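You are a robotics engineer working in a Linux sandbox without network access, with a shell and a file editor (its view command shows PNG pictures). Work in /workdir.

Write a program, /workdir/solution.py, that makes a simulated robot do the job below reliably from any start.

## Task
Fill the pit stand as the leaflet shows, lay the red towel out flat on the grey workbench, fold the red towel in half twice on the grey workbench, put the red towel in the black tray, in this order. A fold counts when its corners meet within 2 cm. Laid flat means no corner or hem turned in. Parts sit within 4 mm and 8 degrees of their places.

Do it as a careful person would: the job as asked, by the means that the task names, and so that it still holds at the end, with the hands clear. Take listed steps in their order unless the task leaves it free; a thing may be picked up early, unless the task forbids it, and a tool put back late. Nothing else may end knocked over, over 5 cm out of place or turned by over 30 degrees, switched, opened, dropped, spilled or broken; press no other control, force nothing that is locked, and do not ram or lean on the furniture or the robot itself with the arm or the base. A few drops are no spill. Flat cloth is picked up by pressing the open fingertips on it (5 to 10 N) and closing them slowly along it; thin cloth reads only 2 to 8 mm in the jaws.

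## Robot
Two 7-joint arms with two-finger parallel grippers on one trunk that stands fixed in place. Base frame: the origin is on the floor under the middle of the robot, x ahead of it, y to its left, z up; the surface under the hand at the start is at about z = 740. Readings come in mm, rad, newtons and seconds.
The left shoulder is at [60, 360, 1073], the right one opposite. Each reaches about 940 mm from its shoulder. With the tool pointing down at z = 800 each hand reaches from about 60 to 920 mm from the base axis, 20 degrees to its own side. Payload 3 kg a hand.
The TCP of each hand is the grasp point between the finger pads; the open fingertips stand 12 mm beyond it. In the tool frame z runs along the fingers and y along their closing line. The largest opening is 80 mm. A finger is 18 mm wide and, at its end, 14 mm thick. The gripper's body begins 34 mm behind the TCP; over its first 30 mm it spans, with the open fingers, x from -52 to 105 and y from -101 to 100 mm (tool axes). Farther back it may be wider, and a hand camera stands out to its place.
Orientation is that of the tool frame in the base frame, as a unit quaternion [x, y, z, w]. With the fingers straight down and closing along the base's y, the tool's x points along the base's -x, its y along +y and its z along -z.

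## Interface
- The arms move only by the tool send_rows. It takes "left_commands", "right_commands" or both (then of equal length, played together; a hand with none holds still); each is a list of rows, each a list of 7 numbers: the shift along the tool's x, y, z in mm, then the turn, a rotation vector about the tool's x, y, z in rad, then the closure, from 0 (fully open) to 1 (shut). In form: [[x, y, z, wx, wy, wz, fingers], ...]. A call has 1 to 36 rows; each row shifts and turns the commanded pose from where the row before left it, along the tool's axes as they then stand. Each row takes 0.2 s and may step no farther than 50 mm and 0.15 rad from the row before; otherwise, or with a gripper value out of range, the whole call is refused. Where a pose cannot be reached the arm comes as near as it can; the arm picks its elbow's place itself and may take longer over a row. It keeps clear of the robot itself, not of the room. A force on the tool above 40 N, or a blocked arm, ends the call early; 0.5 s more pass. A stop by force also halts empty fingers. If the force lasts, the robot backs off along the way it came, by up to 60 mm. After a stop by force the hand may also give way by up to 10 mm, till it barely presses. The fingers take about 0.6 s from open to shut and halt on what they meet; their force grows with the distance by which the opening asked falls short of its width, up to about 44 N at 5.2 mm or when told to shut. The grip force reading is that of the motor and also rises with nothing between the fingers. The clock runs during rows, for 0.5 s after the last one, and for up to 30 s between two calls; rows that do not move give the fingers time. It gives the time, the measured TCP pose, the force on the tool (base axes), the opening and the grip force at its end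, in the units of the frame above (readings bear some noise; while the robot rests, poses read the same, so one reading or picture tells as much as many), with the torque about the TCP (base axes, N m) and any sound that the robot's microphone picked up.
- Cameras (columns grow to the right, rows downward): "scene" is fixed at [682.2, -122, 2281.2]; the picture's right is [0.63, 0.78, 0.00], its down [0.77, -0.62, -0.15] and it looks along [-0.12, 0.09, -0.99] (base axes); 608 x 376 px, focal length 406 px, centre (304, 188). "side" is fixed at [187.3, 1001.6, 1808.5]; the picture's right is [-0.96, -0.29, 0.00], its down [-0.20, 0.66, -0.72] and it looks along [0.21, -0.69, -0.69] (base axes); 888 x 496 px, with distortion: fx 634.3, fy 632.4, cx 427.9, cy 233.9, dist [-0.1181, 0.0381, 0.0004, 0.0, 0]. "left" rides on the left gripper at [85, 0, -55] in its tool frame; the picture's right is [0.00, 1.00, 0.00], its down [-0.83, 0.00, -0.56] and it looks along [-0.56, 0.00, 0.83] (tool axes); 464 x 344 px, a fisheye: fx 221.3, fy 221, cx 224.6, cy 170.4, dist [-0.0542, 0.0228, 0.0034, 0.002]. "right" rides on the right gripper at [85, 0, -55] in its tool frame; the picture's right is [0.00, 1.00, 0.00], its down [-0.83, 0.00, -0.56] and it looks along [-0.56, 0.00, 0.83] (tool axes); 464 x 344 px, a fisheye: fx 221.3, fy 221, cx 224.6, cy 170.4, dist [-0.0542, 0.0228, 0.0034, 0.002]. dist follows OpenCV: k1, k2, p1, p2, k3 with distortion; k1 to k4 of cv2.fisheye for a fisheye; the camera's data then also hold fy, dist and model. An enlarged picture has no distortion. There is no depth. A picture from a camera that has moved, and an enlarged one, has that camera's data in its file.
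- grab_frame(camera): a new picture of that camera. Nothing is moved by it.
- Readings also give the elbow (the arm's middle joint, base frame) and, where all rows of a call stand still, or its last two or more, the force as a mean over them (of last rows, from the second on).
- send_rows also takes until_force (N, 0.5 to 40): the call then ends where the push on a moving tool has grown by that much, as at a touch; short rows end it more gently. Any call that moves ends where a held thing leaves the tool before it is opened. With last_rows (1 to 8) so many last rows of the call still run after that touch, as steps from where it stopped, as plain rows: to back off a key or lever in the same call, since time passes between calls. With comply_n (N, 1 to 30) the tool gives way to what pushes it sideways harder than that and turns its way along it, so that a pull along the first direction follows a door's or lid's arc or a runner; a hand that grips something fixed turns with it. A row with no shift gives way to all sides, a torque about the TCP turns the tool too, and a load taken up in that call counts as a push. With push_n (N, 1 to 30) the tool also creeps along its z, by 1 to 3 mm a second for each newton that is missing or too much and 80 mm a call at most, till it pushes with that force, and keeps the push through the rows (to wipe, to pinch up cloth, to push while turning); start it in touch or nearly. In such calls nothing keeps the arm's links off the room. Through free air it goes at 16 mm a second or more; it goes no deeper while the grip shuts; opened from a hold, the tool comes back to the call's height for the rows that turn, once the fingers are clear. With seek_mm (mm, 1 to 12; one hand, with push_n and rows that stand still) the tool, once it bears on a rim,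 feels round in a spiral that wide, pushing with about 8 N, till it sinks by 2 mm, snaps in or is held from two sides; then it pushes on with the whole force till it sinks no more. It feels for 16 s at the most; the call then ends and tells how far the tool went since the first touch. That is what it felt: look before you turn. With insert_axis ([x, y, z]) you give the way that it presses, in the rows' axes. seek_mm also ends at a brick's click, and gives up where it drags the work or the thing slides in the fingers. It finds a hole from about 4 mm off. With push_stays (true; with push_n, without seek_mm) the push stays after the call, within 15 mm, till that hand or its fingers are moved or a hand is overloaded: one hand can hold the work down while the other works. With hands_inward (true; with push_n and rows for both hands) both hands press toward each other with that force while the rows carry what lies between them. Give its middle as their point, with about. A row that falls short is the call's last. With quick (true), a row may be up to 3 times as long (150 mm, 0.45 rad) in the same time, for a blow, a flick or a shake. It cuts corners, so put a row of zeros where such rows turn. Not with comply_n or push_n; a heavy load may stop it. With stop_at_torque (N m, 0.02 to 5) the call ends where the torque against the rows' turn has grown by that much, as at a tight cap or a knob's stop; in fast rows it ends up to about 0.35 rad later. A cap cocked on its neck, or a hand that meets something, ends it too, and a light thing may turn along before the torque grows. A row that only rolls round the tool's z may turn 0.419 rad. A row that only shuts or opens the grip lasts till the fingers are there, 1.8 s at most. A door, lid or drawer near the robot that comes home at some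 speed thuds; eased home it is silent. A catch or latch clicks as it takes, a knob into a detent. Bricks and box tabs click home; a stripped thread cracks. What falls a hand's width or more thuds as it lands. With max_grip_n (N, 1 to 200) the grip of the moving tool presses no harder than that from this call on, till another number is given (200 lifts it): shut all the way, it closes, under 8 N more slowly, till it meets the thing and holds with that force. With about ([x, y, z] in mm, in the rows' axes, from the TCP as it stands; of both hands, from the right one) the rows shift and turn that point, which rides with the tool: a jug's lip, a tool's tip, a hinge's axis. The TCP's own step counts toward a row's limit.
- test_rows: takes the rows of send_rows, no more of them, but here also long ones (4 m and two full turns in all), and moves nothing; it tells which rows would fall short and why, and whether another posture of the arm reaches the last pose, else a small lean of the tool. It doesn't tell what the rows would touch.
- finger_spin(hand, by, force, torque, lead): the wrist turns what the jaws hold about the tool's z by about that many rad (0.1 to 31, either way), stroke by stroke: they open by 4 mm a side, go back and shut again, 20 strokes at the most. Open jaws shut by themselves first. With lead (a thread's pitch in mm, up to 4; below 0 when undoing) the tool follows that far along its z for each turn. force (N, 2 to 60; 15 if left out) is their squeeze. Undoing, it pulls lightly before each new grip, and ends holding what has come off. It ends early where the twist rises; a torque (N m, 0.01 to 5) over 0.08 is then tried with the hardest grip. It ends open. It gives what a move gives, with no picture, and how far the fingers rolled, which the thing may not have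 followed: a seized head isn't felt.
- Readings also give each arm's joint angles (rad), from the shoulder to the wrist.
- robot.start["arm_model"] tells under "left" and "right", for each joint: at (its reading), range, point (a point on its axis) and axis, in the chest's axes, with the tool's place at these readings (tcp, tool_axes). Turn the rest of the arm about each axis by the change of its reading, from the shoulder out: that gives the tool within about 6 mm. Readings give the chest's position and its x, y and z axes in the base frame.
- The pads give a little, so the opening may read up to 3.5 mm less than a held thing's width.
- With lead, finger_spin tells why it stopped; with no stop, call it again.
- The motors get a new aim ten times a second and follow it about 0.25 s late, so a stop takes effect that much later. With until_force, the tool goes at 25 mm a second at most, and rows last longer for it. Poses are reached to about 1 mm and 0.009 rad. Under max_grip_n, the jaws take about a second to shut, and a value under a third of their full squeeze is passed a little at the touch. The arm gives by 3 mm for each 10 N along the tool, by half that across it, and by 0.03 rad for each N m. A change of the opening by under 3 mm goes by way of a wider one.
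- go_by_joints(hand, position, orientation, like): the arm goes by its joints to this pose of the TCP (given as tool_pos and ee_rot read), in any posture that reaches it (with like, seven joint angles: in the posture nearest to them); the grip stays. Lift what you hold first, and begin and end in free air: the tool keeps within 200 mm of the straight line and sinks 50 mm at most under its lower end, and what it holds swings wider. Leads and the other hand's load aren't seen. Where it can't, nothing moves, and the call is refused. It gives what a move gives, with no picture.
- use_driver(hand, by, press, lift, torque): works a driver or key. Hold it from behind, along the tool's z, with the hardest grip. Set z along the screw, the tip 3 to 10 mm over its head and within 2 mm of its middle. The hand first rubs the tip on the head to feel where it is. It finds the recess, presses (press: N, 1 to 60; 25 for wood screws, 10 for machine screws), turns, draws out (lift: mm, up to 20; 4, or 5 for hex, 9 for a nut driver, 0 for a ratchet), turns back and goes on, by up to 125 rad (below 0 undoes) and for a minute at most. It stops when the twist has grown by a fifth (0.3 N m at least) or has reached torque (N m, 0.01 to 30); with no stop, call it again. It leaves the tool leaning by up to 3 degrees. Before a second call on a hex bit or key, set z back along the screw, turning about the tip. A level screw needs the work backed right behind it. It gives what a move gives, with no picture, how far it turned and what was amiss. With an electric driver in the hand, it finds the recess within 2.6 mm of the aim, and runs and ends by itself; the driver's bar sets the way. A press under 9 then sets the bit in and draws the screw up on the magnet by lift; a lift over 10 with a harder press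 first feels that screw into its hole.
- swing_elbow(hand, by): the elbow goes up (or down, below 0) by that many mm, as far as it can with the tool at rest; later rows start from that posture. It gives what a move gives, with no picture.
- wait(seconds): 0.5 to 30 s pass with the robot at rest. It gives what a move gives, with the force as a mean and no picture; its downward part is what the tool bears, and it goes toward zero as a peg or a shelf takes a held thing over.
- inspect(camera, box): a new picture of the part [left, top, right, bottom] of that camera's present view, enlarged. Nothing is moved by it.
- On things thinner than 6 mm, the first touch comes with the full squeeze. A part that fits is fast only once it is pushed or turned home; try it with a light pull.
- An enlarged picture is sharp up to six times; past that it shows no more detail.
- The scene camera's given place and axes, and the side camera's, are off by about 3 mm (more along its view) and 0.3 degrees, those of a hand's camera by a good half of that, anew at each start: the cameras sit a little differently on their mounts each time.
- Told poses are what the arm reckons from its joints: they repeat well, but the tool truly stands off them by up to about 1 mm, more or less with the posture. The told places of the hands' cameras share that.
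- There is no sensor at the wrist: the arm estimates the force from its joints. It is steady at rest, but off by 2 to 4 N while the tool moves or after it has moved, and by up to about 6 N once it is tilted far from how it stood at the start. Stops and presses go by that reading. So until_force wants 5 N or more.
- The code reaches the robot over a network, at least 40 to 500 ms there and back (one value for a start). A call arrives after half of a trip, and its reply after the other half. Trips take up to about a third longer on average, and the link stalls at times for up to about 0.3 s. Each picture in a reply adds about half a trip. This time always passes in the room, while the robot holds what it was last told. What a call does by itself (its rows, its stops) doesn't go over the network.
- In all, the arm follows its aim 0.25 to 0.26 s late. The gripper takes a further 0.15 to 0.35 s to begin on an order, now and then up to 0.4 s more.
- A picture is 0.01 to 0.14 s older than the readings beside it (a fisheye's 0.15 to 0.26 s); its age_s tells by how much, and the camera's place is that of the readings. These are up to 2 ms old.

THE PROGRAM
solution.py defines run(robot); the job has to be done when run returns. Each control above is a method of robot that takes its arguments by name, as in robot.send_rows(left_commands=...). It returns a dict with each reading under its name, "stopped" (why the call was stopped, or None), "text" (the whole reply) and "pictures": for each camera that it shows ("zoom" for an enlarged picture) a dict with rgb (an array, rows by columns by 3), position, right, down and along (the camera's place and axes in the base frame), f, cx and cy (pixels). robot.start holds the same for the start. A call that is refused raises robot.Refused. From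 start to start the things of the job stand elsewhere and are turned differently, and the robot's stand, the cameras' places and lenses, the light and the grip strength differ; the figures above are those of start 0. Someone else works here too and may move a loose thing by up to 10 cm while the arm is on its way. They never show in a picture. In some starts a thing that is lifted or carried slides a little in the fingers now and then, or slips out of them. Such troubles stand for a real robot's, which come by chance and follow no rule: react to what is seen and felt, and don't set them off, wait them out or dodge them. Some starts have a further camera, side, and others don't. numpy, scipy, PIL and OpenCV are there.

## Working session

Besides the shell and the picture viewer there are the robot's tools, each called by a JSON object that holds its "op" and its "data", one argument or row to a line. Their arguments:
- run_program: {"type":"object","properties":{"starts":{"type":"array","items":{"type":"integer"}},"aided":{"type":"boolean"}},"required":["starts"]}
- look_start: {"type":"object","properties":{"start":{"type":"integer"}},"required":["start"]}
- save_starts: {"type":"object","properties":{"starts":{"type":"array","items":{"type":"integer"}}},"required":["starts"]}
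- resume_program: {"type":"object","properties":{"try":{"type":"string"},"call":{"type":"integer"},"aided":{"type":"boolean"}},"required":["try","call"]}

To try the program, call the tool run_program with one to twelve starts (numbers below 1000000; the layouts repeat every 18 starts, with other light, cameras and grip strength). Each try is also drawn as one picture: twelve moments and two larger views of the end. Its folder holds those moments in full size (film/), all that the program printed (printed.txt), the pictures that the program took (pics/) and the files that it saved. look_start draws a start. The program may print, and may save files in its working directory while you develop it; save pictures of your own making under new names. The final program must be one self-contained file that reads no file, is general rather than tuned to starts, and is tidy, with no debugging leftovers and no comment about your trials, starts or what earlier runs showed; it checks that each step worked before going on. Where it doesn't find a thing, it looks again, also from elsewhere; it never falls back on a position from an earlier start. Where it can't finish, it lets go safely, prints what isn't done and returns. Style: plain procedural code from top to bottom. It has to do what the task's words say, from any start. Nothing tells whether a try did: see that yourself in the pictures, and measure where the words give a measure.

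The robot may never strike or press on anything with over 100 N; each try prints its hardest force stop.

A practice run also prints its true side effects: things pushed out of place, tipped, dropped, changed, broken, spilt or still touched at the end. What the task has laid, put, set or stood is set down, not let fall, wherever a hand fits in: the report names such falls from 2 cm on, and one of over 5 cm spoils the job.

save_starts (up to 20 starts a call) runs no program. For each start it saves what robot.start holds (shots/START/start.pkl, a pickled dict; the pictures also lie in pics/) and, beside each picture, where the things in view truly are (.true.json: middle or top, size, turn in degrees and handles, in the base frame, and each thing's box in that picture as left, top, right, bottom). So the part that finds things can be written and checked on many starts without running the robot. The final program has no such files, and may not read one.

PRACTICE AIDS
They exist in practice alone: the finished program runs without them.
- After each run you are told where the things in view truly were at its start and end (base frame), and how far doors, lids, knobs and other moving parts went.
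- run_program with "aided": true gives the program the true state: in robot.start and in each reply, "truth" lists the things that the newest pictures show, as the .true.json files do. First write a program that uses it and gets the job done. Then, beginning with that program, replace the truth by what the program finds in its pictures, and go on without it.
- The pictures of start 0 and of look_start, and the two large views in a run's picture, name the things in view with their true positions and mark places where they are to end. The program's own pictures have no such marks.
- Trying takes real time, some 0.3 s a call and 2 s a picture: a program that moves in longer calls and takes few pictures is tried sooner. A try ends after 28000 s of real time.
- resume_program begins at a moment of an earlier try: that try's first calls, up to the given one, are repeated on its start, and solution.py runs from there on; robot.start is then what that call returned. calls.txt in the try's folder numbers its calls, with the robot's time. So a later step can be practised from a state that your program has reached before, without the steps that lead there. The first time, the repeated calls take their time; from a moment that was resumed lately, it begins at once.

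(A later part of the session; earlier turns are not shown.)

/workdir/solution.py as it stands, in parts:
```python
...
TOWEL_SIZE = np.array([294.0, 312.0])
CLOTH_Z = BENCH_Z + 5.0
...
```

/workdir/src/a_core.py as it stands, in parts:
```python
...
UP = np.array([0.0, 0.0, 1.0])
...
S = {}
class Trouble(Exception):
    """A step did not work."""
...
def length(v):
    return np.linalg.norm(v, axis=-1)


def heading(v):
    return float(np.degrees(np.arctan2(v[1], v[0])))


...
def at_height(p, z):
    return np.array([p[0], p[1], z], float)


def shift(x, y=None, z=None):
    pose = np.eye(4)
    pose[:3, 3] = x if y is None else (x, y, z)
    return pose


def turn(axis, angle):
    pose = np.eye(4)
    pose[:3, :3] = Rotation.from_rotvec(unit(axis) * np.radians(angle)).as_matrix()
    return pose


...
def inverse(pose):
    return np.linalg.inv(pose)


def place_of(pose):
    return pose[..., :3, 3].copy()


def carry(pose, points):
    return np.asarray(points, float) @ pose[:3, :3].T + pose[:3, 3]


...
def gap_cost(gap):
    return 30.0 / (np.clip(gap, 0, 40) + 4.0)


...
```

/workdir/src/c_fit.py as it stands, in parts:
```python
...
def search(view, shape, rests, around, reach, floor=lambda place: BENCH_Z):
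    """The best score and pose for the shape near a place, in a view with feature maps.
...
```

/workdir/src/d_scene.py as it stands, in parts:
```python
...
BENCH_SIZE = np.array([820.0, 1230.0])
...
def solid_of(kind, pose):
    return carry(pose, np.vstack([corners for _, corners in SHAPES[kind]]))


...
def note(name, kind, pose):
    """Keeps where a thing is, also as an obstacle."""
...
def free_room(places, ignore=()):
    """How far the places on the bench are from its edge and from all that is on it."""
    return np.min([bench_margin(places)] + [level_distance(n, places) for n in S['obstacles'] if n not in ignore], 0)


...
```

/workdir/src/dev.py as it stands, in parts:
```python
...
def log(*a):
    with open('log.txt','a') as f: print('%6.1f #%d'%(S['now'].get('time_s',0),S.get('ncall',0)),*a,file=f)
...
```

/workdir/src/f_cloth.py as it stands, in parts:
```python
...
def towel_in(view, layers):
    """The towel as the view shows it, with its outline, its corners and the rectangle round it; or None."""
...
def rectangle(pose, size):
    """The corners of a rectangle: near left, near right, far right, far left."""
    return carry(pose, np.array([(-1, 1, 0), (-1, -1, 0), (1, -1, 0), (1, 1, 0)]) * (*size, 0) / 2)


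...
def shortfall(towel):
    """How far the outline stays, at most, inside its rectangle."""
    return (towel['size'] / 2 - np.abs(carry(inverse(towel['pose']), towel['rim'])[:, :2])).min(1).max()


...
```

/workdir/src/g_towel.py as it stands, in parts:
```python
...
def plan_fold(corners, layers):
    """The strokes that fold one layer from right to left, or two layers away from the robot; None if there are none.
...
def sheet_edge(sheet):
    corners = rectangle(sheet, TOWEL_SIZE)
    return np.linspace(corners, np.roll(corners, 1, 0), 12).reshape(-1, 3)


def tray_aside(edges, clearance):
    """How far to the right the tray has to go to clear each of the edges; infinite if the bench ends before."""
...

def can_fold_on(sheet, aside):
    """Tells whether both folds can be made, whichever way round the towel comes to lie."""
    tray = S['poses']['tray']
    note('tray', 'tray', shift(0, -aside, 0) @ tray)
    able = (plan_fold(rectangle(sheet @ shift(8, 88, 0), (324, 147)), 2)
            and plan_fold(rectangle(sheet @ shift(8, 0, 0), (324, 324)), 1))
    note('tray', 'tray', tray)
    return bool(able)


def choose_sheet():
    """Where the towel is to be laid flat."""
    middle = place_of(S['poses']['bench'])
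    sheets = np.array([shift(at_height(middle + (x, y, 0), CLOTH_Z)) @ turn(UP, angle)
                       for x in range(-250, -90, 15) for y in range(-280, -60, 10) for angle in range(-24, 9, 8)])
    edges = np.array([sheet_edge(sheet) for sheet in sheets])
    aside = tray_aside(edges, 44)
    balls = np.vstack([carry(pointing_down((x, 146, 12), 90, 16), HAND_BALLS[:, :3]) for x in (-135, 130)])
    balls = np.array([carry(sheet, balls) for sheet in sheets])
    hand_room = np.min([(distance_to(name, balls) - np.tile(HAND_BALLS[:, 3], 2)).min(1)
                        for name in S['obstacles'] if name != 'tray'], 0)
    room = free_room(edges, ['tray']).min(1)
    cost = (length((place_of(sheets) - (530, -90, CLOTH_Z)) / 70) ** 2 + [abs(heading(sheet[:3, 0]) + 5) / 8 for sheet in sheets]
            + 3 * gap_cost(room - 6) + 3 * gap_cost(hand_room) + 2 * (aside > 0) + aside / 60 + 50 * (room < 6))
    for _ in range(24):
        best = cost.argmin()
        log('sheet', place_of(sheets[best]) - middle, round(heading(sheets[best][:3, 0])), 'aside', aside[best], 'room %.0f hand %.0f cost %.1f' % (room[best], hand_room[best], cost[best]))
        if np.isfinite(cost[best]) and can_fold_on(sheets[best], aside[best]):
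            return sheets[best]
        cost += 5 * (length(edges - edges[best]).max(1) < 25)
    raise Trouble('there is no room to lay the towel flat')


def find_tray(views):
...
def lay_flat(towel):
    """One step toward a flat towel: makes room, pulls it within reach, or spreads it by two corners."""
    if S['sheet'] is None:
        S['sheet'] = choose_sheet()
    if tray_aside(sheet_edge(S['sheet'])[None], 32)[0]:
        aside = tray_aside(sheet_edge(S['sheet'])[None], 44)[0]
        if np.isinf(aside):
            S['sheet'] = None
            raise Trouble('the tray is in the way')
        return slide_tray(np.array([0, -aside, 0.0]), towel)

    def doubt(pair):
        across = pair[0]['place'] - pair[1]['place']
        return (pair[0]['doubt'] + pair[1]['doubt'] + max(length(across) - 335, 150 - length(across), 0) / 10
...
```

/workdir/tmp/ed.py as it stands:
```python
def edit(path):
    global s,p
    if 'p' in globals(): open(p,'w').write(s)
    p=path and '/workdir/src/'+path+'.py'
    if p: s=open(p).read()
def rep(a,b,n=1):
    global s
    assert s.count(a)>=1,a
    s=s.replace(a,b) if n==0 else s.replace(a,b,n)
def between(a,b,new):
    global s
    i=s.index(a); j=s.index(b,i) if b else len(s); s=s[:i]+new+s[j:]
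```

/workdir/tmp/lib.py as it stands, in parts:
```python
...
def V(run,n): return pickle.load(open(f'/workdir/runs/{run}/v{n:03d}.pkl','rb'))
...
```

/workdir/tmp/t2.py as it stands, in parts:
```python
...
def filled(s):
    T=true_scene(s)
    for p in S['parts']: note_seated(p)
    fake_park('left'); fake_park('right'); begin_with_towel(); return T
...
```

```bash
cd /workdir && cat src/dev.py src/shim.py src/x1.py src/x2.py src/x3.py mk tmp/t2.py tmp/lib.py; cat tmp/tl tmp/vl tmp/tv.py tmp/t5.py; sed -n 440,524p src/e_stand.py
```

```text
import pickle, time
np.set_printoptions(precision=1, suppress=True, linewidth=200)
def log(*a):
    with open('log.txt','a') as f: print('%6.1f #%d'%(S['now'].get('time_s',0),S.get('ncall',0)),*a,file=f)
_call=call
def call(control,**a):
    S['ncall']=S.get('ncall',0)+1
    r=_call(control,**a)
    for l in r['text'].split('\n'):
        if not l.startswith(('left_','right_','time_s','chest','left joints','right joints','stops so')) and len(l)>6 and 'of its own' not in l: log('  >>',control,l[:260])
    if r.get('truth'): S['lasttruth']=r['truth']
    for t in r.get('truth') or []:
        S.setdefault('truth',{})[t['name']]=t
    return r
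def keep(v):
    S['nview']=n=S.get('nview',0)+1; v['n']=n
    pickle.dump(dict(v,truth=S.get('lasttruth'),now={k:x for k,x in S['now'].items() if k not in('pictures','text','arm_model','truth')}),open('v%03d.pkl'%n,'wb')); log('view',n,v['camera'])
    return v
_look=look; _chart=chart
def look(*a,**k): return keep(_look(*a,**k))
def chart(*a,**k): return keep(_chart(*a,**k))
import traceback
def _wrap(name,after):
    f=globals()[name]
    def g(*a,**k):
        r=f(*a,**k); after(r,*a,**k); return r
    globals()[name]=g
_wrap('find_part',lambda r,v,p,*a,**k: log('find',p['name'],v['camera'],'%.2f'%S['score'],None if r is None else (carry(r,middle_of(SHAPES[p['kind']])),r[:3,2])))
_pick=pick
def pick(*a): log('plan',S['plan']); return _pick(*a)
_wrap('look_at_held',lambda r,h: log('held',h,S['score'],'w %.1f'%width_of(h),place_of(S['held'][h][1]),S['held'][h][1][:3,2]*57.3,err(S['held'][h][0],r,pose_of(h))))
def err(part,pose,tool):
    c=carry(pose,middle_of(SHAPES[part['kind']])); ts=[t for t in S.get('lasttruth') or [] if part['kind'] in t['name']]
    if not ts: return ''
    t=min(ts,key=lambda t:length(t['centre']-c)); tilt=np.degrees(np.arccos(np.clip(pose[2,2],-1,1)))
    return 'err %.1f %.1f %.1f / %.0f'%(*((c-t['centre'])@tool[:3,:3]),min(tilt-t['tilt'],tilt-180+t['tilt'],key=abs))
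PAR={}
def tw(tag):
    t=[t for t in S.get('lasttruth') or [] if t['name']=='red towel']
    if t:
        c=np.array(t[0]['own_corners']); d=length(c[:,None,:2]-c[None,:,:2])
        log('TOWEL',tag,t[0]['lies_open'],'top',t[0]['top_z'],c.astype(int).tolist(),np.sort(d[np.triu_indices(4,1)]).round())
def peek(tag,hand=None):
    hand=hand or max(HANDS,key=lambda h:pose_of(h)[0,3]-pose_of(h)[2,3]); keep(enlarge(hand,(90,50),(360,290))); tw(tag)
def seen():
    t=see_towel(); tw('seen'); log('size',t['size'],'short %.0f'%shortfall(t),'quad',quadrangle(t)[:,:2].astype(int).tolist()); return t

ARM={'left': {'at': [0.06615, -0.40177, 0.07959, 2.5206, 0.03665, 1.02189, 0.12078], 'range': [[-2.86234, 2.86234], [-1.72788, 1.72788], [-2.86234, 2.86234], [0.10472, 3.03687], [-2.86234, 2.86234], [-0.57596, 3.12414], [-3.64774, 2.07694]], 'point': [[60.0, 360.0, 0.0], [60.0, 360.0, 0.0], [-63.3, 368.2, 290.8], [11.8, 356.6, 323.0], [379.3, 309.1, 193.0], [379.3, 309.1, 193.0], [466.7, 298.5, 86.0]], 'axis': [[0.0, 0.0, -1.0], [0.0661, 0.9978, 0.0], [0.3903, -0.0259, -0.9203], [0.1389, 0.9898, 0.0311], [-0.8469, 0.1025, 0.5217], [0.1201, 0.9928, -0.0001], [0.0, 0.0001, 1.0]], 'slides': [False, False, False, False, False, False, False], 'tcp': [466.7, 298.5, -14.0], 'tool_axes': [[-1.0, -0.0004, 0.0], [-0.0004, 1.0, -0.0001], [0.0, -0.0001, -1.0]]}, 'right': {'at': [0.52674, -0.03142, 0.07679, 2.28656, 0.00314, 0.88698, 0.60074], 'range': [[-2.86234, 2.86234], [-1.72788, 1.72788], [-2.86234, 2.86234], [0.10472, 3.03687], [-2.86234, 2.86234], [-0.57596, 3.12414], [-3.64774, 2.07694]], 'point': [[60.0, -360.0, 0.0], [60.0, -360.0, 0.0], [51.4, -365.0, 315.8], [119.3, -318.2, 318.4], [407.5, -120.1, 139.6], [407.5, -120.1, 139.6], [480.0, -70.3, 32.6]], 'axis': [[0.0, 0.0, 1.0], [-0.5028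, 0.8644, 0.0], [-0.0272, -0.0158, 0.9995], [-0.5676, 0.8233, -0.0024], [0.6388, 0.4385, -0.6321], [-0.5659, 0.8245, 0.0001], [-0.0005, -0.0002, -1.0]], 'slides': [False, False, False, False, False, False, False], 'tcp': [479.9, -70.3, -67.4], 'tool_axes': [[-1.0, -0.0007, 0.0005], [-0.0007, 1.0, -0.0002], [-0.0005, -0.0002, -1.0]]}}
def resume(robot):
    st=dict(robot.start); st.update(robot.wait(seconds=0.5)); st['pictures']={}; st['arm_model']=ARM; st.setdefault('chest position',[0.0, 0.2, 1072.9])
    for c in ('scene','side','left','right'):
        try: st['pictures'][c]=robot.grab_frame(camera=c)['pictures'][c]
        except robot.Refused: pass
    class R:
        start=st
        def __getattr__(self,k): return getattr(robot,k)
    prepare(R()); read_cameras(); list_parts()
def restore(run):
    import glob
    run=min(glob.glob('/workdir/runs/%s*'%run),key=lambda r:length(np.subtract(pickle.load(open(r+'/start.pkl','rb'))['pictures']['scene']['position'],S['cameras']['scene']['position']))).split('/')[-1]; PAR['n']=int(run.split('start')[1])
    old=pickle.load(open('/workdir/runs/%s/S.pkl'%run,'rb'))
    S.update({k:old[k] for k in ('poses','obstacles','parts','drift','tray slid','spreads','seen by')})
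    note('tray','tray',S['poses']['tray'])
def true_towel():
    call('inspect',camera='scene',box=[int(x) for x in np.ravel(box_about('scene',box_corners((560,-80,740),(500,700,0))))]); return S['truth']['red towel']
def run(robot):
    prepare(robot); read_cameras(); list_parts()
    pickle.dump(robot.start,open('start.pkl','wb'))
    try:
        survey(); fill_stand()
    except Exception as e: log(traceback.format_exc()); print(repr(e))
def run(robot):
    prepare(robot); read_cameras(); list_parts(); S.update({'tray slid':np.zeros(3),'spreads':0})
    pickle.dump(robot.start,open('start.pkl','wb'))
    h=int(abs(robot.start['pictures']['scene']['position'][0])*10)
    PAR.update(close=([],[36,28,20,12,6])[h%2],edge=180); log(PAR)
    try:
        survey(); look_down_on_stand(); forget('towel')
        for p in S['parts'][:5]:
            if centre_of(p)[1]<S['poses']['bench'][1,3]+215: persist(seat_part,free_hands,p)
        for _ in range(7):
            t=seen()
            if shortfall(t)<14 and t['size'].min()>280: break
            lay_flat(t)
        pickle.dump({k:v for k,v in S.items() if k not in('robot','now')},open('S.pkl','wb'))
        fold(quadrangle(t),FOLD_AWAY,1); fold(quadrangle(seen()),FOLD_SIDEWAYS,2); put_in_tray(seen()); seen()
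    except Exception as e: log(traceback.format_exc()); print(repr(e))
def run(robot):
    global INSET,PINCH_OPENING,GATHERED
    resume(robot); restore('021')
    try:
        t=seen(); q=quadrangle(t); u=t['pose'][:3,0]; v=t['pose'][:3,1]
        for h,k in (('left',3),('right',2)):
            if robot is None: break
            p=at_height(q[k]-8*u-10*SIDE[h]*v,752)
            w=go_to_one_of(h,strokes([p,p-30*u],u,0)); T=w['course'][0]
            move({h:[0.,0.,0.,raised(T,22)]}); peek('over',h)
            move({h:8*[0.]},push_n=6); log('pinched z',pose_of(h)[2,3]); move({h:[raised(T,25)]}); peek('patted',h)
            T=shift(-22*u-12*SIDE[h]*v)@T; F={'left':2,'right':5}[h]
            for d in (-12,12):
                move({h:[raised(T,8)]}); move({h:6*[0.]},push_n=F); move({h:[shift(d*u)@pose_of(h)]},pace=3.,push_n=F); log('pinched z',F,d,pose_of(h)[2,3],force_on(h))
                move({h:[raised(pose_of(h),25)]}); peek('dragged',h)
            rise(h); park(h)
        t=seen()
        PAR.update({21:dict(close=[36,28,20,12,6],grip=200),23:dict(close=[36,28,20,12,6],grip=15),32:dict(close=[],grip=15)}[PAR['n']]); GATHERED=42
        fold(quadrangle(t),[(1,2,3,0),(2,1,0,3)],2)
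        t=seen(); slide_tray(-S['tray slid']); put_in_tray(seen())
    except Exception as e: log(traceback.format_exc()); print(repr(e))
import sys
#!/bin/bash
cd /workdir; : > solution.py; for p in "$@"; do cat src/$p.py >> solution.py; done; python3 -m py_compile solution.py
exec(open('/workdir/tmp/lib.py').read()); load('f_cloth','g_towel'); log=print
def filled(s):
    T=true_scene(s)
    for p in S['parts']: note_seated(p)
    fake_park('left'); fake_park('right'); begin_with_towel(); return T
if __name__=='__main__':
  for s in range(18):
    filled(s); t0=time.time(); print(s,end=' ')
    try: choose_sheet()
    except Trouble as e: print(e)
  print(time.time()-t0)
import pickle,time,json,sys,glob,os
sys.path.insert(0,'/workdir/tmp')
from truth import truth
def load(*parts):
    for p in parts: exec(compile(open(f'/workdir/src/{p}.py').read(),p,'exec'),globals())
load('a_core','b_cam')
np.set_printoptions(precision=2,suppress=True,linewidth=200)
def V(run,n): return pickle.load(open(f'/workdir/runs/{run}/v{n:03d}.pkl','rb'))
def rect(v,pose,xr,yr,res):
    xs=np.arange(xr[0],xr[1],res)+res/2; ys=np.arange(yr[1],yr[0],-res)-res/2
    g=np.stack(list(np.meshgrid(xs,ys))+[np.zeros((len(ys),len(xs)))],-1)
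    return sample(v['rgb'],project(v,carry(pose,g)))[:,:,::-1].copy()
def grid(im,xr,yr,res,step=10):
    for x in range(int(np.ceil(xr[0]/step))*step,int(xr[1])+1,step):
        c=int((x-xr[0])/res); cv2.line(im,(c,0),(c,6),(0,255,255),1); cv2.putText(im,str(x),(c-8,18),0,.33,(0,255,255),1)
        for y in range(int(np.ceil(yr[0]/step))*step,int(yr[1])+1,step): cv2.circle(im,(c,int((yr[1]-y)/res)),1,(0,255,255),-1)
    for y in range(int(np.ceil(yr[0]/step))*step,int(yr[1])+1,step):
        r=int((yr[1]-y)/res); cv2.putText(im,str(y),(0,r+4),0,.33,(0,255,255),1)
    return im
def show(ims,cols=3,name='a'):
    h=max(i.shape[0] for i in ims); w=max(i.shape[1] for i in ims); R=np.zeros((h*((len(ims)+cols-1)//cols),w*min(cols,len(ims)),3),np.uint8)
    for k,i in enumerate(ims):
        if i.ndim==2: i=np.dstack([i]*3)
        R[k//cols*h:k//cols*h+i.shape[0],k%cols*w:k%cols*w+i.shape[1]]=i
    cv2.imwrite(f'/workdir/tmp/{name}.png',R)
load('c_fit')
RUNS=['014_start18']+[os.path.basename(r) for r in sorted(glob.glob('/workdir/runs/015*'))]
class Rb: Refused=KeyError
def begin(run):
    r=Rb(); r.start=pickle.load(open(f'/workdir/runs/{run}/start.pkl','rb')); prepare(r); read_cameras(); return truth(int(run.split('start')[1])%18)
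def draw(im,v,shape,pose,col=(0,255,255),k=1):
    for u in project(v,outline(v,shape,pose)[0]): cv2.circle(im,tuple((((u+.5)*k-.5)*16).astype(int)),6,col,-1,cv2.LINE_AA,4)
    return im
def bgr(v,k=1): return cv2.resize(v['rgb'][:,:,::-1],None,fx=k,fy=k,interpolation=cv2.INTER_AREA if k<1 else cv2.INTER_CUBIC)
os.system('rm -f /workdir/tmp/a.png')
load('d_scene')

def whole(r):
    a,b=V(r,1),V(r,9); v=dict(a); v['rgb']=np.hstack([a['rgb'][:,:720],b['rgb'][50:,250:]]); return v

def true_scene(s):
    r=Rb(); r.start=pickle.load(open(f'/workdir/shots/{s}/start.pkl','rb')); prepare(r); read_cameras(); T=truth(s); list_parts()
    b=np.array([t for t in T if t['name']=='grey workbench'][0]['top'])
    note('bench','bench',shift(b)); note('board','board',shift(b+[-140,250,0])@turn(UP,90))
    lf=[t for t in T if 'leaflet' in t['name']] or [{'centre':b+[160,160,0],'yaw':-90}]
    note('leaflet','leaflet',shift(at_height(lf[0]['centre'],740))@turn(UP,lf[0]['yaw'])@shift(0,-96.5,0))
    t=[t for t in T if t['name']=='pit stand'][0]; note('stand','stand',shift(at_height(t['centre'],740))@turn(UP,t['yaw']))
    t=[t for t in T if t['name']=='towel tray'][0]; note('tray','tray',shift(at_height(t['top'],740))@turn(UP,t['yaw']))
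    left=list(T)
    for p in S['parts']:
        t=[t for t in left if p['kind'] in t['name'] and (p['colour'] in t['name'] or p['kind']=='battery')][0]; left.remove(t)
        R=turn(UP,t['yaw'])
        if t['tilt']>45: R=R@(turn([1,0,0],-90) if t['centre'][2]>750 else turn([0,1,0],90))
        note(p['name'],p['kind'],shift(t['centre'])@R@shift(-middle_of(SHAPES[p['kind']])))
    return T
def put_arm(hand,q):
    P=tool_poses(hand,np.array([q]))[0]; S['now'].update({hand+'_joint angles':list(q),hand+'_tool_pos':P[:3,3],hand+'_ee_rot':Rotation.from_matrix(P[:3,:3]).as_quat()})
def fake_park(hand):
    place = shoulder(hand) + {'left': (130, 330, -60), 'right': (330, 20, -40)}[hand]
    put_arm(hand,ways_to_do(hand,[{'poses':[pointing_down(place,heading(place-shoulder(hand))+180)],'cost':0}],80)[0]['joints'][0])
load('e_stand'); log=lambda *a:None
def cal_from_start():
    global look
    old=look; look=lambda h,p: dict(present_view(h),camera=h)
    for h in HANDS: calibrate(h)
    look=old
def VC(run,n):
    v=V(run,n); S['now'].update(v['now']); return dict(v,pose=camera_pose(v)@shift(S['drift'][v['camera']])) if 'along' in v else v
def fake_look(h,pts):
    w=present_view(h); eye=place_of(w['pose']); v=dict(camera=h,pose=frame(eye,w['pose'][:3,1],np.mean(pts,0)-eye),f=300.,cx=232.,cy=232.)
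    v['rgb']=sample(w['rgb'],project(w,eye+100*rays(v,np.dstack(np.meshgrid(np.arange(464),np.arange(464)))))); return v
def cal_from_start():
    global look
    old=look; look=fake_look
    for h in HANDS: calibrate(h)
    look=old
def VV(run,n):
    v=V(run,n); S['now'].update(v['now']); return v
def true_stand(v):
    t=[t for t in v['truth'] if t['name']=='pit stand'][0]; return shift(at_height(t['centre'],740))@turn(UP,t['yaw'])
#!/bin/bash
grep -E "TOWEL|pinched|pairs|drag|spread|follow|size|tray|TROUBLE|heard|stopped|\{'f|$2" runs/$1/log.txt | grep -v 'view ' | sed -E 's/array//g; s/np.float[0-9]*//g; s/([0-9]\.[0-9][0-9])[0-9]+/\1/g; s/ +/ /g; s/, /,/g' | cut -c1-190
#!/bin/bash
grep -E "view|TOWEL" runs/$1/log.txt | awk '{if($3=="view") printf "%s%s ", $4,substr($5,1,1); else if($3=="TOWEL") printf "[%s] ",$4}'; echo
# tv.py size cols run:n ...
exec(open('/workdir/tmp/lib.py').read())
W=int(sys.argv[1]); ims=[]
for a in sys.argv[3:]:
    if ':' in a: run,a=a.split(':'); run=os.path.basename(glob.glob('/workdir/runs/%s*'%run.replace('_','_start'))[0])
    v=V(run,int(a)); im=bgr(v)
    if 'along' not in v:
        m=patches(coloured(balanced(v),'towel')>.5)[0]; c=(m.min(0)+m.max(0))/2; w=int(np.ptp(m,axis=0).max()+50); im=cv2.getRectSubPix(im,(w,w),tuple(map(float,c)))
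    k=W/max(im.shape[:2]); im=cv2.resize(im,None,fx=k,fy=k,interpolation=cv2.INTER_AREA); im=cv2.convertScaleAbs(im,alpha=1.35); cv2.putText(im,run[-2:]+':'+a,(3,14),0,.5,(0,255,255),1); ims.append(im)
show(ims,int(sys.argv[2]))
exec(open('/workdir/tmp/lib.py').read())
import re
def tip(v,h):
    S['now']=v['now']; return carry(pose_of(h),(0,0,12))
def cor(v): return np.array([t for t in v['truth'] if t['name']=='red towel'][0]['own_corners'])
for run in sorted(glob.glob('/workdir/runs/%s*'%sys.argv[1])):
    run=os.path.basename(run); ev=[]
    for l in open(f'/workdir/runs/{run}/log.txt'):
        m=re.search(r'#\d+ view (\d+)',l)
        if m: n=int(m[1])
        m=re.search(r'TOWEL (\w+)',l)
        if m: ev.append((m[1],n))
    for i,(t,n) in enumerate(ev):
        if t=='pinched' and i+2<len(ev):
            a,b,c,d=[V(run,ev[i+k][1]) for k in (-1,0,1,2)]; e=V(run,ev[i+3][1]) if i+3<len(ev) else None
            for h in HANDS:
                k=length(cor(a)-tip(b,h)).argmin(); g=length(cor(a)-tip(d,h)).argmin(); u=unit((cor(a)[g]-cor(a)[k])*(1,1,0)); w=np.cross(UP,u)*SIDE[h]
                L=(cor(a)[g]-cor(a)[k])@u; F=(cor(b)[g]-tip(b,h))@u; s=(cor(d)[g]-tip(d,h))@u
                print(run[-2:],h[0],'L %.0f z0 %.0f inset %.0f,%.0f drag %.0f arcdrag %.0f g %.0f short %.0f w %.1f'%(L,cor(a)[k][2],(tip(b,h)-cor(a)[k])@u,-(tip(b,h)-cor(a)[k])@w,(cor(a)[g]-cor(b)[g])@u,(cor(b)[g]-cor(d)[g])@u,L-F,s,b['now'][h+'_width']),
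                  'inhand %.0f %.0f %.0f'%tuple((cor(d)[k]-tip(d,h))@np.array([u,w,UP]).T),'pred %.0f'%(L-F-s),'' if e is None else 'err %.0f %.0f %.0f'%tuple((cor(e)[k]-cor(e)[g])@np.array([u,w,UP]).T))
        raise Trouble(f'the {part["name"]} does not go into its hole')
    let_go(hand, 8.0)
    note_seated(part)
    move({hand: [raised(pose_of(hand), 30), raised(pose_of(hand), LIFT)]}, pace=20.0, may_stop=True)
    check_seated(hand, part)


def free_hands():
    """Draws both hands back and sets down what they still hold."""
    for hand in HANDS:
        if hand in S['held'] and width_of(hand) < 6:
            let_go(hand, 30.0)
    if length(place_of(pose_of('left') - pose_of('right'))) < 120:
        empty = 'left' if 'right' in S['held'] else 'right'
        let_go(empty)
        move({empty: [pose_of(empty) @ shift(0, 0, -70)]}, may_stop=True)
    for hand in HANDS:
        rise(hand)
    for hand in list(S['held']):
        put_down(hand, shared_place())


def persist(step, recover, *arguments):
    """Repeats a step till it tells that it is done; after a trouble it first recovers."""
    S['troubles'], last = 0, None
    for _ in range(40):
        try:
            if last:
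                recover()
            last = None
            if step(*arguments):
                return
        except Trouble as trouble:
            log('TROUBLE', trouble)
            S['troubles'], last = S['troubles'] + 1, trouble
            if S['troubles'] > 7:
                break
    raise last or Trouble('it did not work in many tries')


def seat_part(part):
    """One step toward getting the part into its hole; tells whether it is there."""
    log('PART', part['name'])
    if part['name'] not in S['poses']:
        survey()
        if part['name'] not in S['poses'] and part['let go']:
            note_seated(part)
            return True
        part['not at'] = []
    if part['name'] not in S['poses']:
        raise Trouble(f'the {part["name"]} is not seen')
    hand = take_by_its_top(part)
    if hand:
        insert(hand)
    return part['seated']


def look_down_on_stand():
    """Finds the stand from close by, and by that how far off the camera is that first saw it."""
    if 'stand' not in S['poses']:
        survey()
        return False
    park('right')
    over = at_height(place_of(S['poses']['stand']), HOVER_Z - 20)
    go_to_one_of('left', [{'poses': [pointing_down(over, camera, lean)], 'cost': abs(lean + 15) / 10}
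                          for camera in range(0, 360, 45) for lean in (0, -15, -30)])
    before = place_of(S['poses']['stand'])
    calibrate('left')
    look_at_stand('left')
    correct_drift(S['seen by'].pop('stand', 'left'), place_of(S['poses']['stand']) - before)
    return True


def fill_stand():
    persist(look_down_on_stand, free_hands)
    for final in (False, True):
        for part in S['parts']:
            if not part['seated']:
                persist(seat_part, free_hands, part)
        if not final:
            persist(look_down_on_stand, free_hands)
            for part in S['parts']:
                check_seated('left', part)
```

```bash
cd /workdir
cat > tmp/t6.py <<'E'
__name__='x'
exec(open('/workdir/tmp/t2.py').read())
T=filled(15)
for k in ('bench','stand','tray','leaflet','board'): print(k,place_of(S['poses'][k]),heading(S['poses'][k][:3,0]))
try: choose_sheet()
except Trouble as e: print(e)
tray=S['poses']['tray']; most = carry(inverse(S['poses']['bench']), solid_of('tray', tray))[:, 1].min() + BENCH_SIZE[1] / 2 - 10; print(most)
E
OMP_NUM_THREADS=1 python3 tmp/t6.py
```

```text
bench [670. -60. 740.] 0.0
stand [351. 114. 740.] -101.999999999898
tray [ 413. -332.  740.] -92.99999999990699
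leaflet [725.87 101.41 740.  ] -94.99999999990499
board [530. 190. 740.] 89.99999999990999
sheet [-235. -110.    5.] 8 aside 180.0 room 8 hand 10 cost 31.9
sheet [-160. -130.    5.] 0 aside 180.0 room 36 hand -24 cost 32.9
sheet [-160. -120.    5.] 8 aside 180.0 room 42 hand -16 cost 33.1
sheet [-190. -140.    5.] 0 aside 190.0 room 45 hand -16 cost 33.4
sheet [-175. -150.    5.] -8 aside 190.0 room 37 hand -13 cost 33.8
sheet [-190. -120.    5.] 8 aside 190.0 room 37 hand -22 cost 34.0
sheet [-145. -100.    5.] 8 aside 160.0 room 23 hand -29 cost 34.1
sheet [-175. -140.    5.] 8 aside 200.0 room 59 hand -8 cost 34.2
sheet [-220. -130.    5.] 0 aside 180.0 room 35 hand -15 cost 34.2
sheet [-175. -160.    5.] 0 aside 210.0 room 56 hand -29 cost 34.4
sheet [-145. -140.    5.] 8 aside 200.0 room 38 hand -28 cost 34.4
sheet [-205. -140.    5.] -8 aside 190.0 room 31 hand -28 cost 34.5
sheet [-145.  -90.    5.] -8 aside 130.0 room 15 hand -34 cost 34.5
sheet [-205. -160.    5.] 0 aside 210.0 room 58 hand -10 cost 35.0
sheet [-145. -150.    5.] 0 aside 200.0 room 27 hand -19 cost 35.0
sheet [-235. -140.    5.] 8 aside 210.0 room 8 hand 7 cost 35.2
sheet [-175. -100.    5.] 8 aside 160.0 room 19 hand -13 cost 35.3
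sheet [-205. -140.    5.] 8 aside 210.0 room 38 hand -16 cost 35.5
sheet [-160. -130.    5.] -8 aside 170.0 room 17 hand -24 cost 36.0
sheet [-130. -120.    5.] 8 aside 180.0 room 19 hand -12 cost 36.1
sheet [-190. -110.    5.] 0 aside 160.0 room 16 hand -14 cost 36.1
sheet [-145. -110.    5.] 0 aside 160.0 room 15 hand -16 cost 36.2
sheet [-160.  -70.    5.] -16 aside 120.0 room 13 hand -36 cost 36.4
sheet [-235. -150.    5.] 0 aside 200.0 room 28 hand -25 cost 36.7
there is no room to lay the towel flat
218.75912964682595
```

```bash
cd /workdir && cat > tmp/t6.py <<'E'
__name__='x'
exec(open('/workdir/tmp/t2.py').read())
T=filled(15); mid=place_of(S['poses']['bench']); tray=S['poses']['tray']
t0=time.time()
for ang in (-24,-16,-8,0):
  print('angle',ang)
  for x in range(-250,-120,15):
    row=''
    for y in range(-200,-60,15):
        sheet=shift(at_height(mid+(x,y,0),CLOTH_Z))@turn(UP,ang); e=sheet_edge(sheet)
        a=tray_aside(e[None],44)[0]; room=free_room(e,['tray']).min()
        if room<6: row+='  .  '; continue
        if np.isinf(a): a=218; c='t'
        else: c=' '
        note('tray','tray',shift(0,-a,0)@tray)
        f2=plan_fold(rectangle(sheet @ shift(8, 88, 0), (324, 147)), 2); f1=plan_fold(rectangle(sheet @ shift(8, 0, 0), (324, 324)), 1)
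        note('tray','tray',tray)
        row+=' %s%s%s '%('1' if f1 else '-','2' if f2 else '-',c)
    print(x,row)
print(time.time()-t0)
E
OMP_NUM_THREADS=1 python3 tmp/t6.py
```

```text
angle -24
-250   .    .    .    .    .    .    .    .    .    .  
-235   .    .    .    .    .    .    .    .    .    .  
-220   .    .    .    .    .    .    .    .    .    .  
-205  12t  1-t  1-t  1-t  1-t  1-    .    .    .    .  
-190  12t  12t  1-t  1-t  1-   1-   1-   1-    .    .  
-175  1-t  1-t  1-t  1-t  --   --   --   1-   1-    .  
-160  --t  --t  --t  --t   .    .    .    .    .    .  
-145  --t  --t  --t   .    .    .    .    .    .    .  
-130  --t  --t  --t   .    .    .    .    .    .    .  
angle -16
-250   .    .    .    .    .    .    .    .    .    .  
-235   .    .    .    .    .    .    .    .    .    .  
-220   .    .    .    .    .    .    .    .    .    .  
-205  1-t  12t  1-t  1-t  1-    .    .    .    .    .  
-190  12t  12t  12t  1-   1-    .    .    .    .    .  
-175  12t  12t  1-t  1-   1-   1-   1-   1-    .    .  
-160  12t  1-t   .   --   --   --   1-   1-   1-   1-  
-145  1-t  --t   .    .    .    .    .    .    .    .  
-130  --t  --t   .    .    .    .    .    .    .    .  
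angle -8
-250   .    .    .    .    .    .    .    .    .    .  
-235  1-t  1-t  1-t  1-   --   --   --    .    .    .  
-220  1-t  1-t  1-t  --   --   --    .    .    .    .  
-205  1-t  1-t  12t  --   --   --    .    .    .    .  
-190  12t  12t  1-t  1-   1-   --    .    .    .    .  
-175  1-t  1-t  1-   1-   1-   1-    .    .    .    .  
-160  1-t  1-t  1-   1-   1-   1-    .    .    .    .  
-145  --t  --t  --   1-   1-   1-   1-   1-   --   1-  
-130   .    .    .    .    .    .    .    .    .    .  
angle 0
-250  --t  --t  1-t  1-   1-   1-   1-    .    .    .  
-235  --t  --t  1-t  1-   1-   1-   1-    .    .    .  
-220  --t  --t  1-t  1-   --   --   --    .    .    .  
-205  --t  --t  1-t  1-   1-   --   --    .    .    .  
-190  --t  --t  1-t  1-   --   --   --    .    .    .  
-175  -2t  -2t  1-t  1-   --   --   --    .    .    .  
-160  -2t  --t  12t  12   --   --   --    .    .    .  
-145  --t  --t  1-t  1-   1-   1-   1-    .    .    .  
-130  --t  --t  --   1-   1-   1-   1-   --   1-   --  
147.60194396972656
```

```bash
cd /workdir && cat > tmp/t6.py <<'E'
__name__='x'
exec(open('/workdir/tmp/t2.py').read())
T=filled(15); mid=place_of(S['poses']['bench']); tray=S['poses']['tray']
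t0=time.time()
for ang in eval(sys.argv[1]):
  print('angle',ang)
  for x in range(-235,-130,15):
    row=''
    for y in range(-185,-90,15):
        sheet=shift(at_height(mid+(x,y,0),CLOTH_Z))@turn(UP,ang); e=sheet_edge(sheet)
        a=tray_aside(e[None],38)[0]; room=free_room(e,['tray']).min()
        if room<6 or np.isinf(a): row+='  .   '; continue
        note('tray','tray',shift(0,-a,0)@tray)
        F=lambda: plan_fold(rectangle(sheet @ shift(4, 84, 0), (298, 152)), 2)
        f2=F(); f1=plan_fold(rectangle(sheet @ shift(4, 0, 0), (298, 316)), 1); c=''
        if not f2:
            O=S['obstacles']
            for k,ks in (('L',['leaflet']),('S',[n for n in O if 'hole' in n or n=='stand'])):
                S['obstacles']={n:o for n,o in O.items() if n not in ks}
                if F(): c+=k
            S['obstacles']=O
        note('tray','tray',tray)
        row+=' %s%s%-2s '%('1' if f1 else '-','2' if f2 else '-',c)
    print(x,row)
print(time.time()-t0)
E
export OMP_NUM_THREADS=1; python3 tmp/t6.py "(-16,-8)" > tmp/o1 & python3 tmp/t6.py "(0,8)" > tmp/o2; wait; cat tmp/o1 tmp/o2; grep -n "LEAFLET_SLOPE\|def on_leaflet" -A1 src/c_fit.py | head -30
```

```text
angle -16
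-235   .     .     .     .     .     .     .   
-220   .     .     .     .     .     .     .   
-205   .     .    1-S   1-S    .     .     .   
-190   .     .    12    1-S    .     .     .   
-175   .     .    1-L   1-S   1-    1-    1-S  
-160   .     .    1-L   1-    1-    1-    1-   
-145   .     .     .     .     .     .     .   
angle -8
-235   .     .    1-S   --S   --S   --S    .   
-220   .    1-S   --S   --S   --S    .     .   
-205   .    12    1-S   1-S   --S    .     .   
-190   .    1-S   1-S   1-S   1-S    .     .   
-175   .    12    1-S   1-S   1-S    .     .   
-160   .    12    12    12    1-S    .     .   
-145   .    1-L   1-L   1-L   1-L   1-    1-   
76.9150378704071
angle 0
-235   .    1-    1-    1-    --S   --S    .   
-220   .    1-    1-    1-S   --S   --S    .   
-205   .    1-    1-S   1-S   --S   --S    .   
-190   .    1-S   1-S   1-S   --S   --S    .   
-175   .    12    12    --S   --S   --S    .   
-160   .    12    12    1-S   --S   --S    .   
-145   .    1-S   12    1-S   1-S   1-S    .   
angle 8
-235   .     .     .    1-    1-    1-    1-S  
-220   .     .     .    1-    1-    12    1-S  
-205   .     .    1-    1-S   1-S   --S   --S  
-190   .     .    -2    1-S   1-S   --S   --S  
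-175   .     .    -2    1-S   1-S   --S   --S  
-160   .     .    -2    1-S   1-S   --S   --S  
-145   .     .    -2    -2    12    --S   --S  
114.27726411819458
65:def on_leaflet(*corners):
66:    return carry(turn([1, 0, 0], LEAFLET_SLOPE), [(x, y, 0) for x, y in corners])
67-
--
73:LEAFLET_SLOPE = 60.0
74-SHAPES = {
```

```bash
cd /workdir && cat > tmp/e1.py <<'E'
exec(open('/workdir/tmp/ed.py').read()); edit('g_towel')
between('def can_fold_on(','def choose_sheet():','''def can_fold_on(sheet, aside, size):
    """Tells whether both folds can be made on a towel of this size."""
    tray = S['poses']['tray']
    note('tray', 'tray', shift(0, -aside, 0) @ tray)
    able = (plan_fold(rectangle(sheet @ shift(6, size[1] / 2 - 74, 0), (size[0], 148)), 2)
            and plan_fold(rectangle(sheet @ shift(6, 0, 0), size), 1))
    note('tray', 'tray', tray)
    return bool(able)


''')
between('''    cost = (length((place_of(sheets)''','''    raise Trouble('there is no room''','''    cost = (length((place_of(sheets) - (530, -90, CLOTH_Z)) / 70) ** 2 + [abs(heading(sheet[:3, 0]) + 5) / 8 for sheet in sheets]
            + 3 * gap_cost(room - 6) + np.maximum(30 - hand_room, 0) / 4 + 2 * (aside > 0) + aside / 60 + 50 * (room < 6))
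    likely = []
    while len(likely) < 20 and np.isfinite(cost.min()):
        likely.append(cost.argmin())
        cost += 5 * (length(edges - edges[likely[-1]]).max(1) < 20)
    for spare, best in itertools.product(((30, 12), (14, 8), (2, 2)), likely):
        if can_fold_on(sheets[best], aside[best], TOWEL_SIZE + spare):
            log('sheet', spare, likely.index(best), place_of(sheets[best]) - middle, round(heading(sheets[best][:3, 0])), 'aside', aside[best], 'room %.0f hand %.0f' % (room[best], hand_room[best]))
            return sheets[best]
''')
rep("aside = tray_aside(edges, 44)","aside = tray_aside(edges, 40)")
rep("[None], 44)[0]","[None], 40)[0]")
edit(None)
E
cat tmp/ed.py; python3 tmp/e1.py; OMP_NUM_THREADS=1 python3 tmp/t2.py
```

```text
def edit(path):
    global s,p
    if 'p' in globals(): open(p,'w').write(s)
    p=path and '/workdir/src/'+path+'.py'
    if p: s=open(p).read()
def rep(a,b,n=1):
    global s
    assert s.count(a)>=1,a
    s=s.replace(a,b) if n==0 else s.replace(a,b,n)
def between(a,b,new):
    global s
    i=s.index(a); j=s.index(b,i) if b else len(s); s=s[:i]+new+s[j:]
0 sheet (30, 12) 0 [-190. -130.    5.] 0 aside 100.0 room 73 hand 35
1 sheet (30, 12) 0 [-220.  -80.    5.] 0 aside 20.0 room 43 hand 37
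2 sheet (30, 12) 0 [-220. -100.    5.] 0 aside 40.0 room 43 hand 34
3 sheet (30, 12) 0 [-190. -140.    5.] 0 aside 90.0 room 73 hand 35
4 sheet (30, 12) 0 [-190. -130.    5.] 0 aside 70.0 room 73 hand 35
5 sheet (30, 12) 0 [-190. -140.    5.] 0 aside 150.0 room 73 hand 31
6 sheet (30, 12) 0 [-190.  -90.    5.] 0 aside 80.0 room 64 hand 38
7 sheet (30, 12) 0 [-190. -120.    5.] 0 aside 200.0 room 73 hand 30
8 sheet (30, 12) 0 [-220. -140.    5.] 0 aside 170.0 room 43 hand 64
9 sheet (30, 12) 0 [-190. -150.    5.] 0 aside 160.0 room 73 hand 35
10 sheet (30, 12) 0 [-175. -150.    5.] 8 aside 110.0 room 68 hand 13
11 sheet (30, 12) 0 [-190.  -90.    5.] 0 aside 60.0 room 64 hand 34
12 sheet (30, 12) 0 [-205. -130.    5.] 0 aside 160.0 room 58 hand 32
13 sheet (30, 12) 0 [-190. -120.    5.] 0 aside 50.0 room 73 hand 30
14 sheet (30, 12) 0 [-205. -140.    5.] 0 aside 80.0 room 58 hand 32
15 sheet (14, 8) 5 [-220. -110.    5.] 8 aside 170.0 room 23 hand -3
16 sheet (30, 12) 0 [-190. -110.    5.] 0 aside 80.0 room 73 hand 36
17 sheet (30, 12) 0 [-160. -130.    5.] 8 aside 150.0 room 76 hand 31
1.4164457321166992
```

```bash
cd /workdir && cat > tmp/t7.py <<'E'
__name__='x'
exec(open('/workdir/tmp/t2.py').read()); import re; log=lambda *a:None
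for run in sorted(sum([glob.glob('/workdir/runs/%s*'%r) for r in sys.argv[1:]],[])):
    run=os.path.basename(run); filled(int(run.split('start')[1])%18)
    for l in open(f'/workdir/runs/{run}/log.txt'):
        m=re.search(r'#\d+ view (\d+)',l)
        if m: n=int(m[1])
        if re.search(r'TOWEL seen',l):
            v=V(run,n); T=[t for t in v['truth'] if t['name']=='red towel'][0]
            t=towel_in(v,1)
            if t is None: print(run,n,'none'); continue
            k=1 if t['size'].prod()>.7*294*312 else 2 if t['size'].prod()>.4*294*312 else 4
            t=towel_in(v,k); c=np.array(T['own_corners']); d=np.sort(length(c[:,None]-c[None])[np.triu_indices(4,1)])
            if shortfall(t)<45: print(run,n,k,t['size'].round(),'sum %.0f short %.0f'%(t['size'].sum(),shortfall(t)),T['lies_open'],'top %.0f'%T['top_z'],d.round(),c[:,2].round()-740)
E
OMP_NUM_THREADS=1 python3 tmp/t7.py 019 020 021 023 024
```

```text
019_start20 20 1 [298. 321.] sum 619 short 10 0.99 top 755 [284. 295. 304. 317. 418. 430.] [3. 3. 3. 4.]
019_start20 27 2 [163. 323.] sum 486 short 8 0.55 top 764 [ 28.  41. 309. 309. 312. 316.] [ 3.  3.  9. 17.]
019_start20 32 4 [165. 194.] sum 359 short 18 0.32 top 775 [40. 41. 43. 61. 68. 71.] [21.  3.  6.  3.]
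019_start21 13 1 [300. 322.] sum 622 short 6 1.0 top 756 [286. 295. 310. 319. 428. 428.] [ 4.  5.  7. 16.]
019_start21 20 2 [162. 321.] sum 484 short 15 0.53 top 758 [ 13.  33. 311. 315. 315. 320.] [ 3.  3. 11.  3.]
021_start20 37 1 [316. 301.] sum 618 short 8 0.99 top 755 [287. 297. 309. 312. 423. 430.] [3. 3. 3. 7.]
021_start20 47 2 [158. 299.] sum 458 short 4 0.5 top 767 [ 16.  24. 293. 296. 296. 298.] [18.  3.  3. 27.]
021_start21 33 1 [302. 321.] sum 623 short 6 0.99 top 756 [287. 294. 311. 318. 427. 429.] [ 4.  5.  6. 16.]
021_start21 43 2 [148. 328.] sum 476 short 8 0.5 top 762 [ 13.  14. 307. 309. 317. 320.] [ 3.  5. 11.  6.]
021_start22 40 1 [292. 302.] sum 595 short 8 0.9 top 759 [252. 273. 291. 299. 388. 401.] [ 3.  3.  3. 11.]
021_start22 50 2 [145. 301.] sum 447 short 6 0.46 top 767 [ 30.  31. 289. 292. 297. 298.] [22.  3.  3. 27.]
021_start23 33 1 [298. 320.] sum 618 short 7 1.0 top 754 [291. 291. 312. 318. 426. 432.] [ 7.  7.  3. 13.]
021_start23 43 2 [150. 320.] sum 470 short 4 0.52 top 758 [  7.  12. 314. 316. 317. 319.] [ 3.  3. 13. 10.]
021_start27 28 1 [301. 320.] sum 621 short 6 1.0 top 757 [292. 296. 313. 318. 425. 436.] [ 3.  6.  7. 17.]
021_start32 31 1 [322. 300.] sum 622 short 10 1.0 top 754 [294. 296. 309. 311. 417. 438.] [ 7. 14.  3. 14.]
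021_start32 41 2 [160. 299.] sum 459 short 5 0.51 top 763 [  6.  21. 291. 292. 296. 297.] [ 4.  9. 22.  3.]
023_start32 1 4 [160. 162.] sum 322 short 10 0.28 top 783 [ 6. 21. 22. 22. 27. 27.] [ 3.  8.  7. 24.]
024_start32 1 2 [159. 299.] sum 459 short 4 0.51 top 763 [  6.  21. 291. 292. 296. 297.] [ 4.  9. 22.  3.]
024_start32 10 2 [160. 301.] sum 461 short 6 0.51 top 762 [  6.  21. 291. 292. 297. 298.] [ 3.  9. 21.  3.]
024_start32 22 4 [169. 156.] sum 325 short 13 0.28 top 777 [14. 18. 19. 23. 28. 31.] [22. 18.  7.  3.]
024_start32 25 4 [169. 157.] sum 325 short 13 0.28 top 777 [14. 18. 19. 23. 28. 31.] [22. 18.  7.  3.]
```

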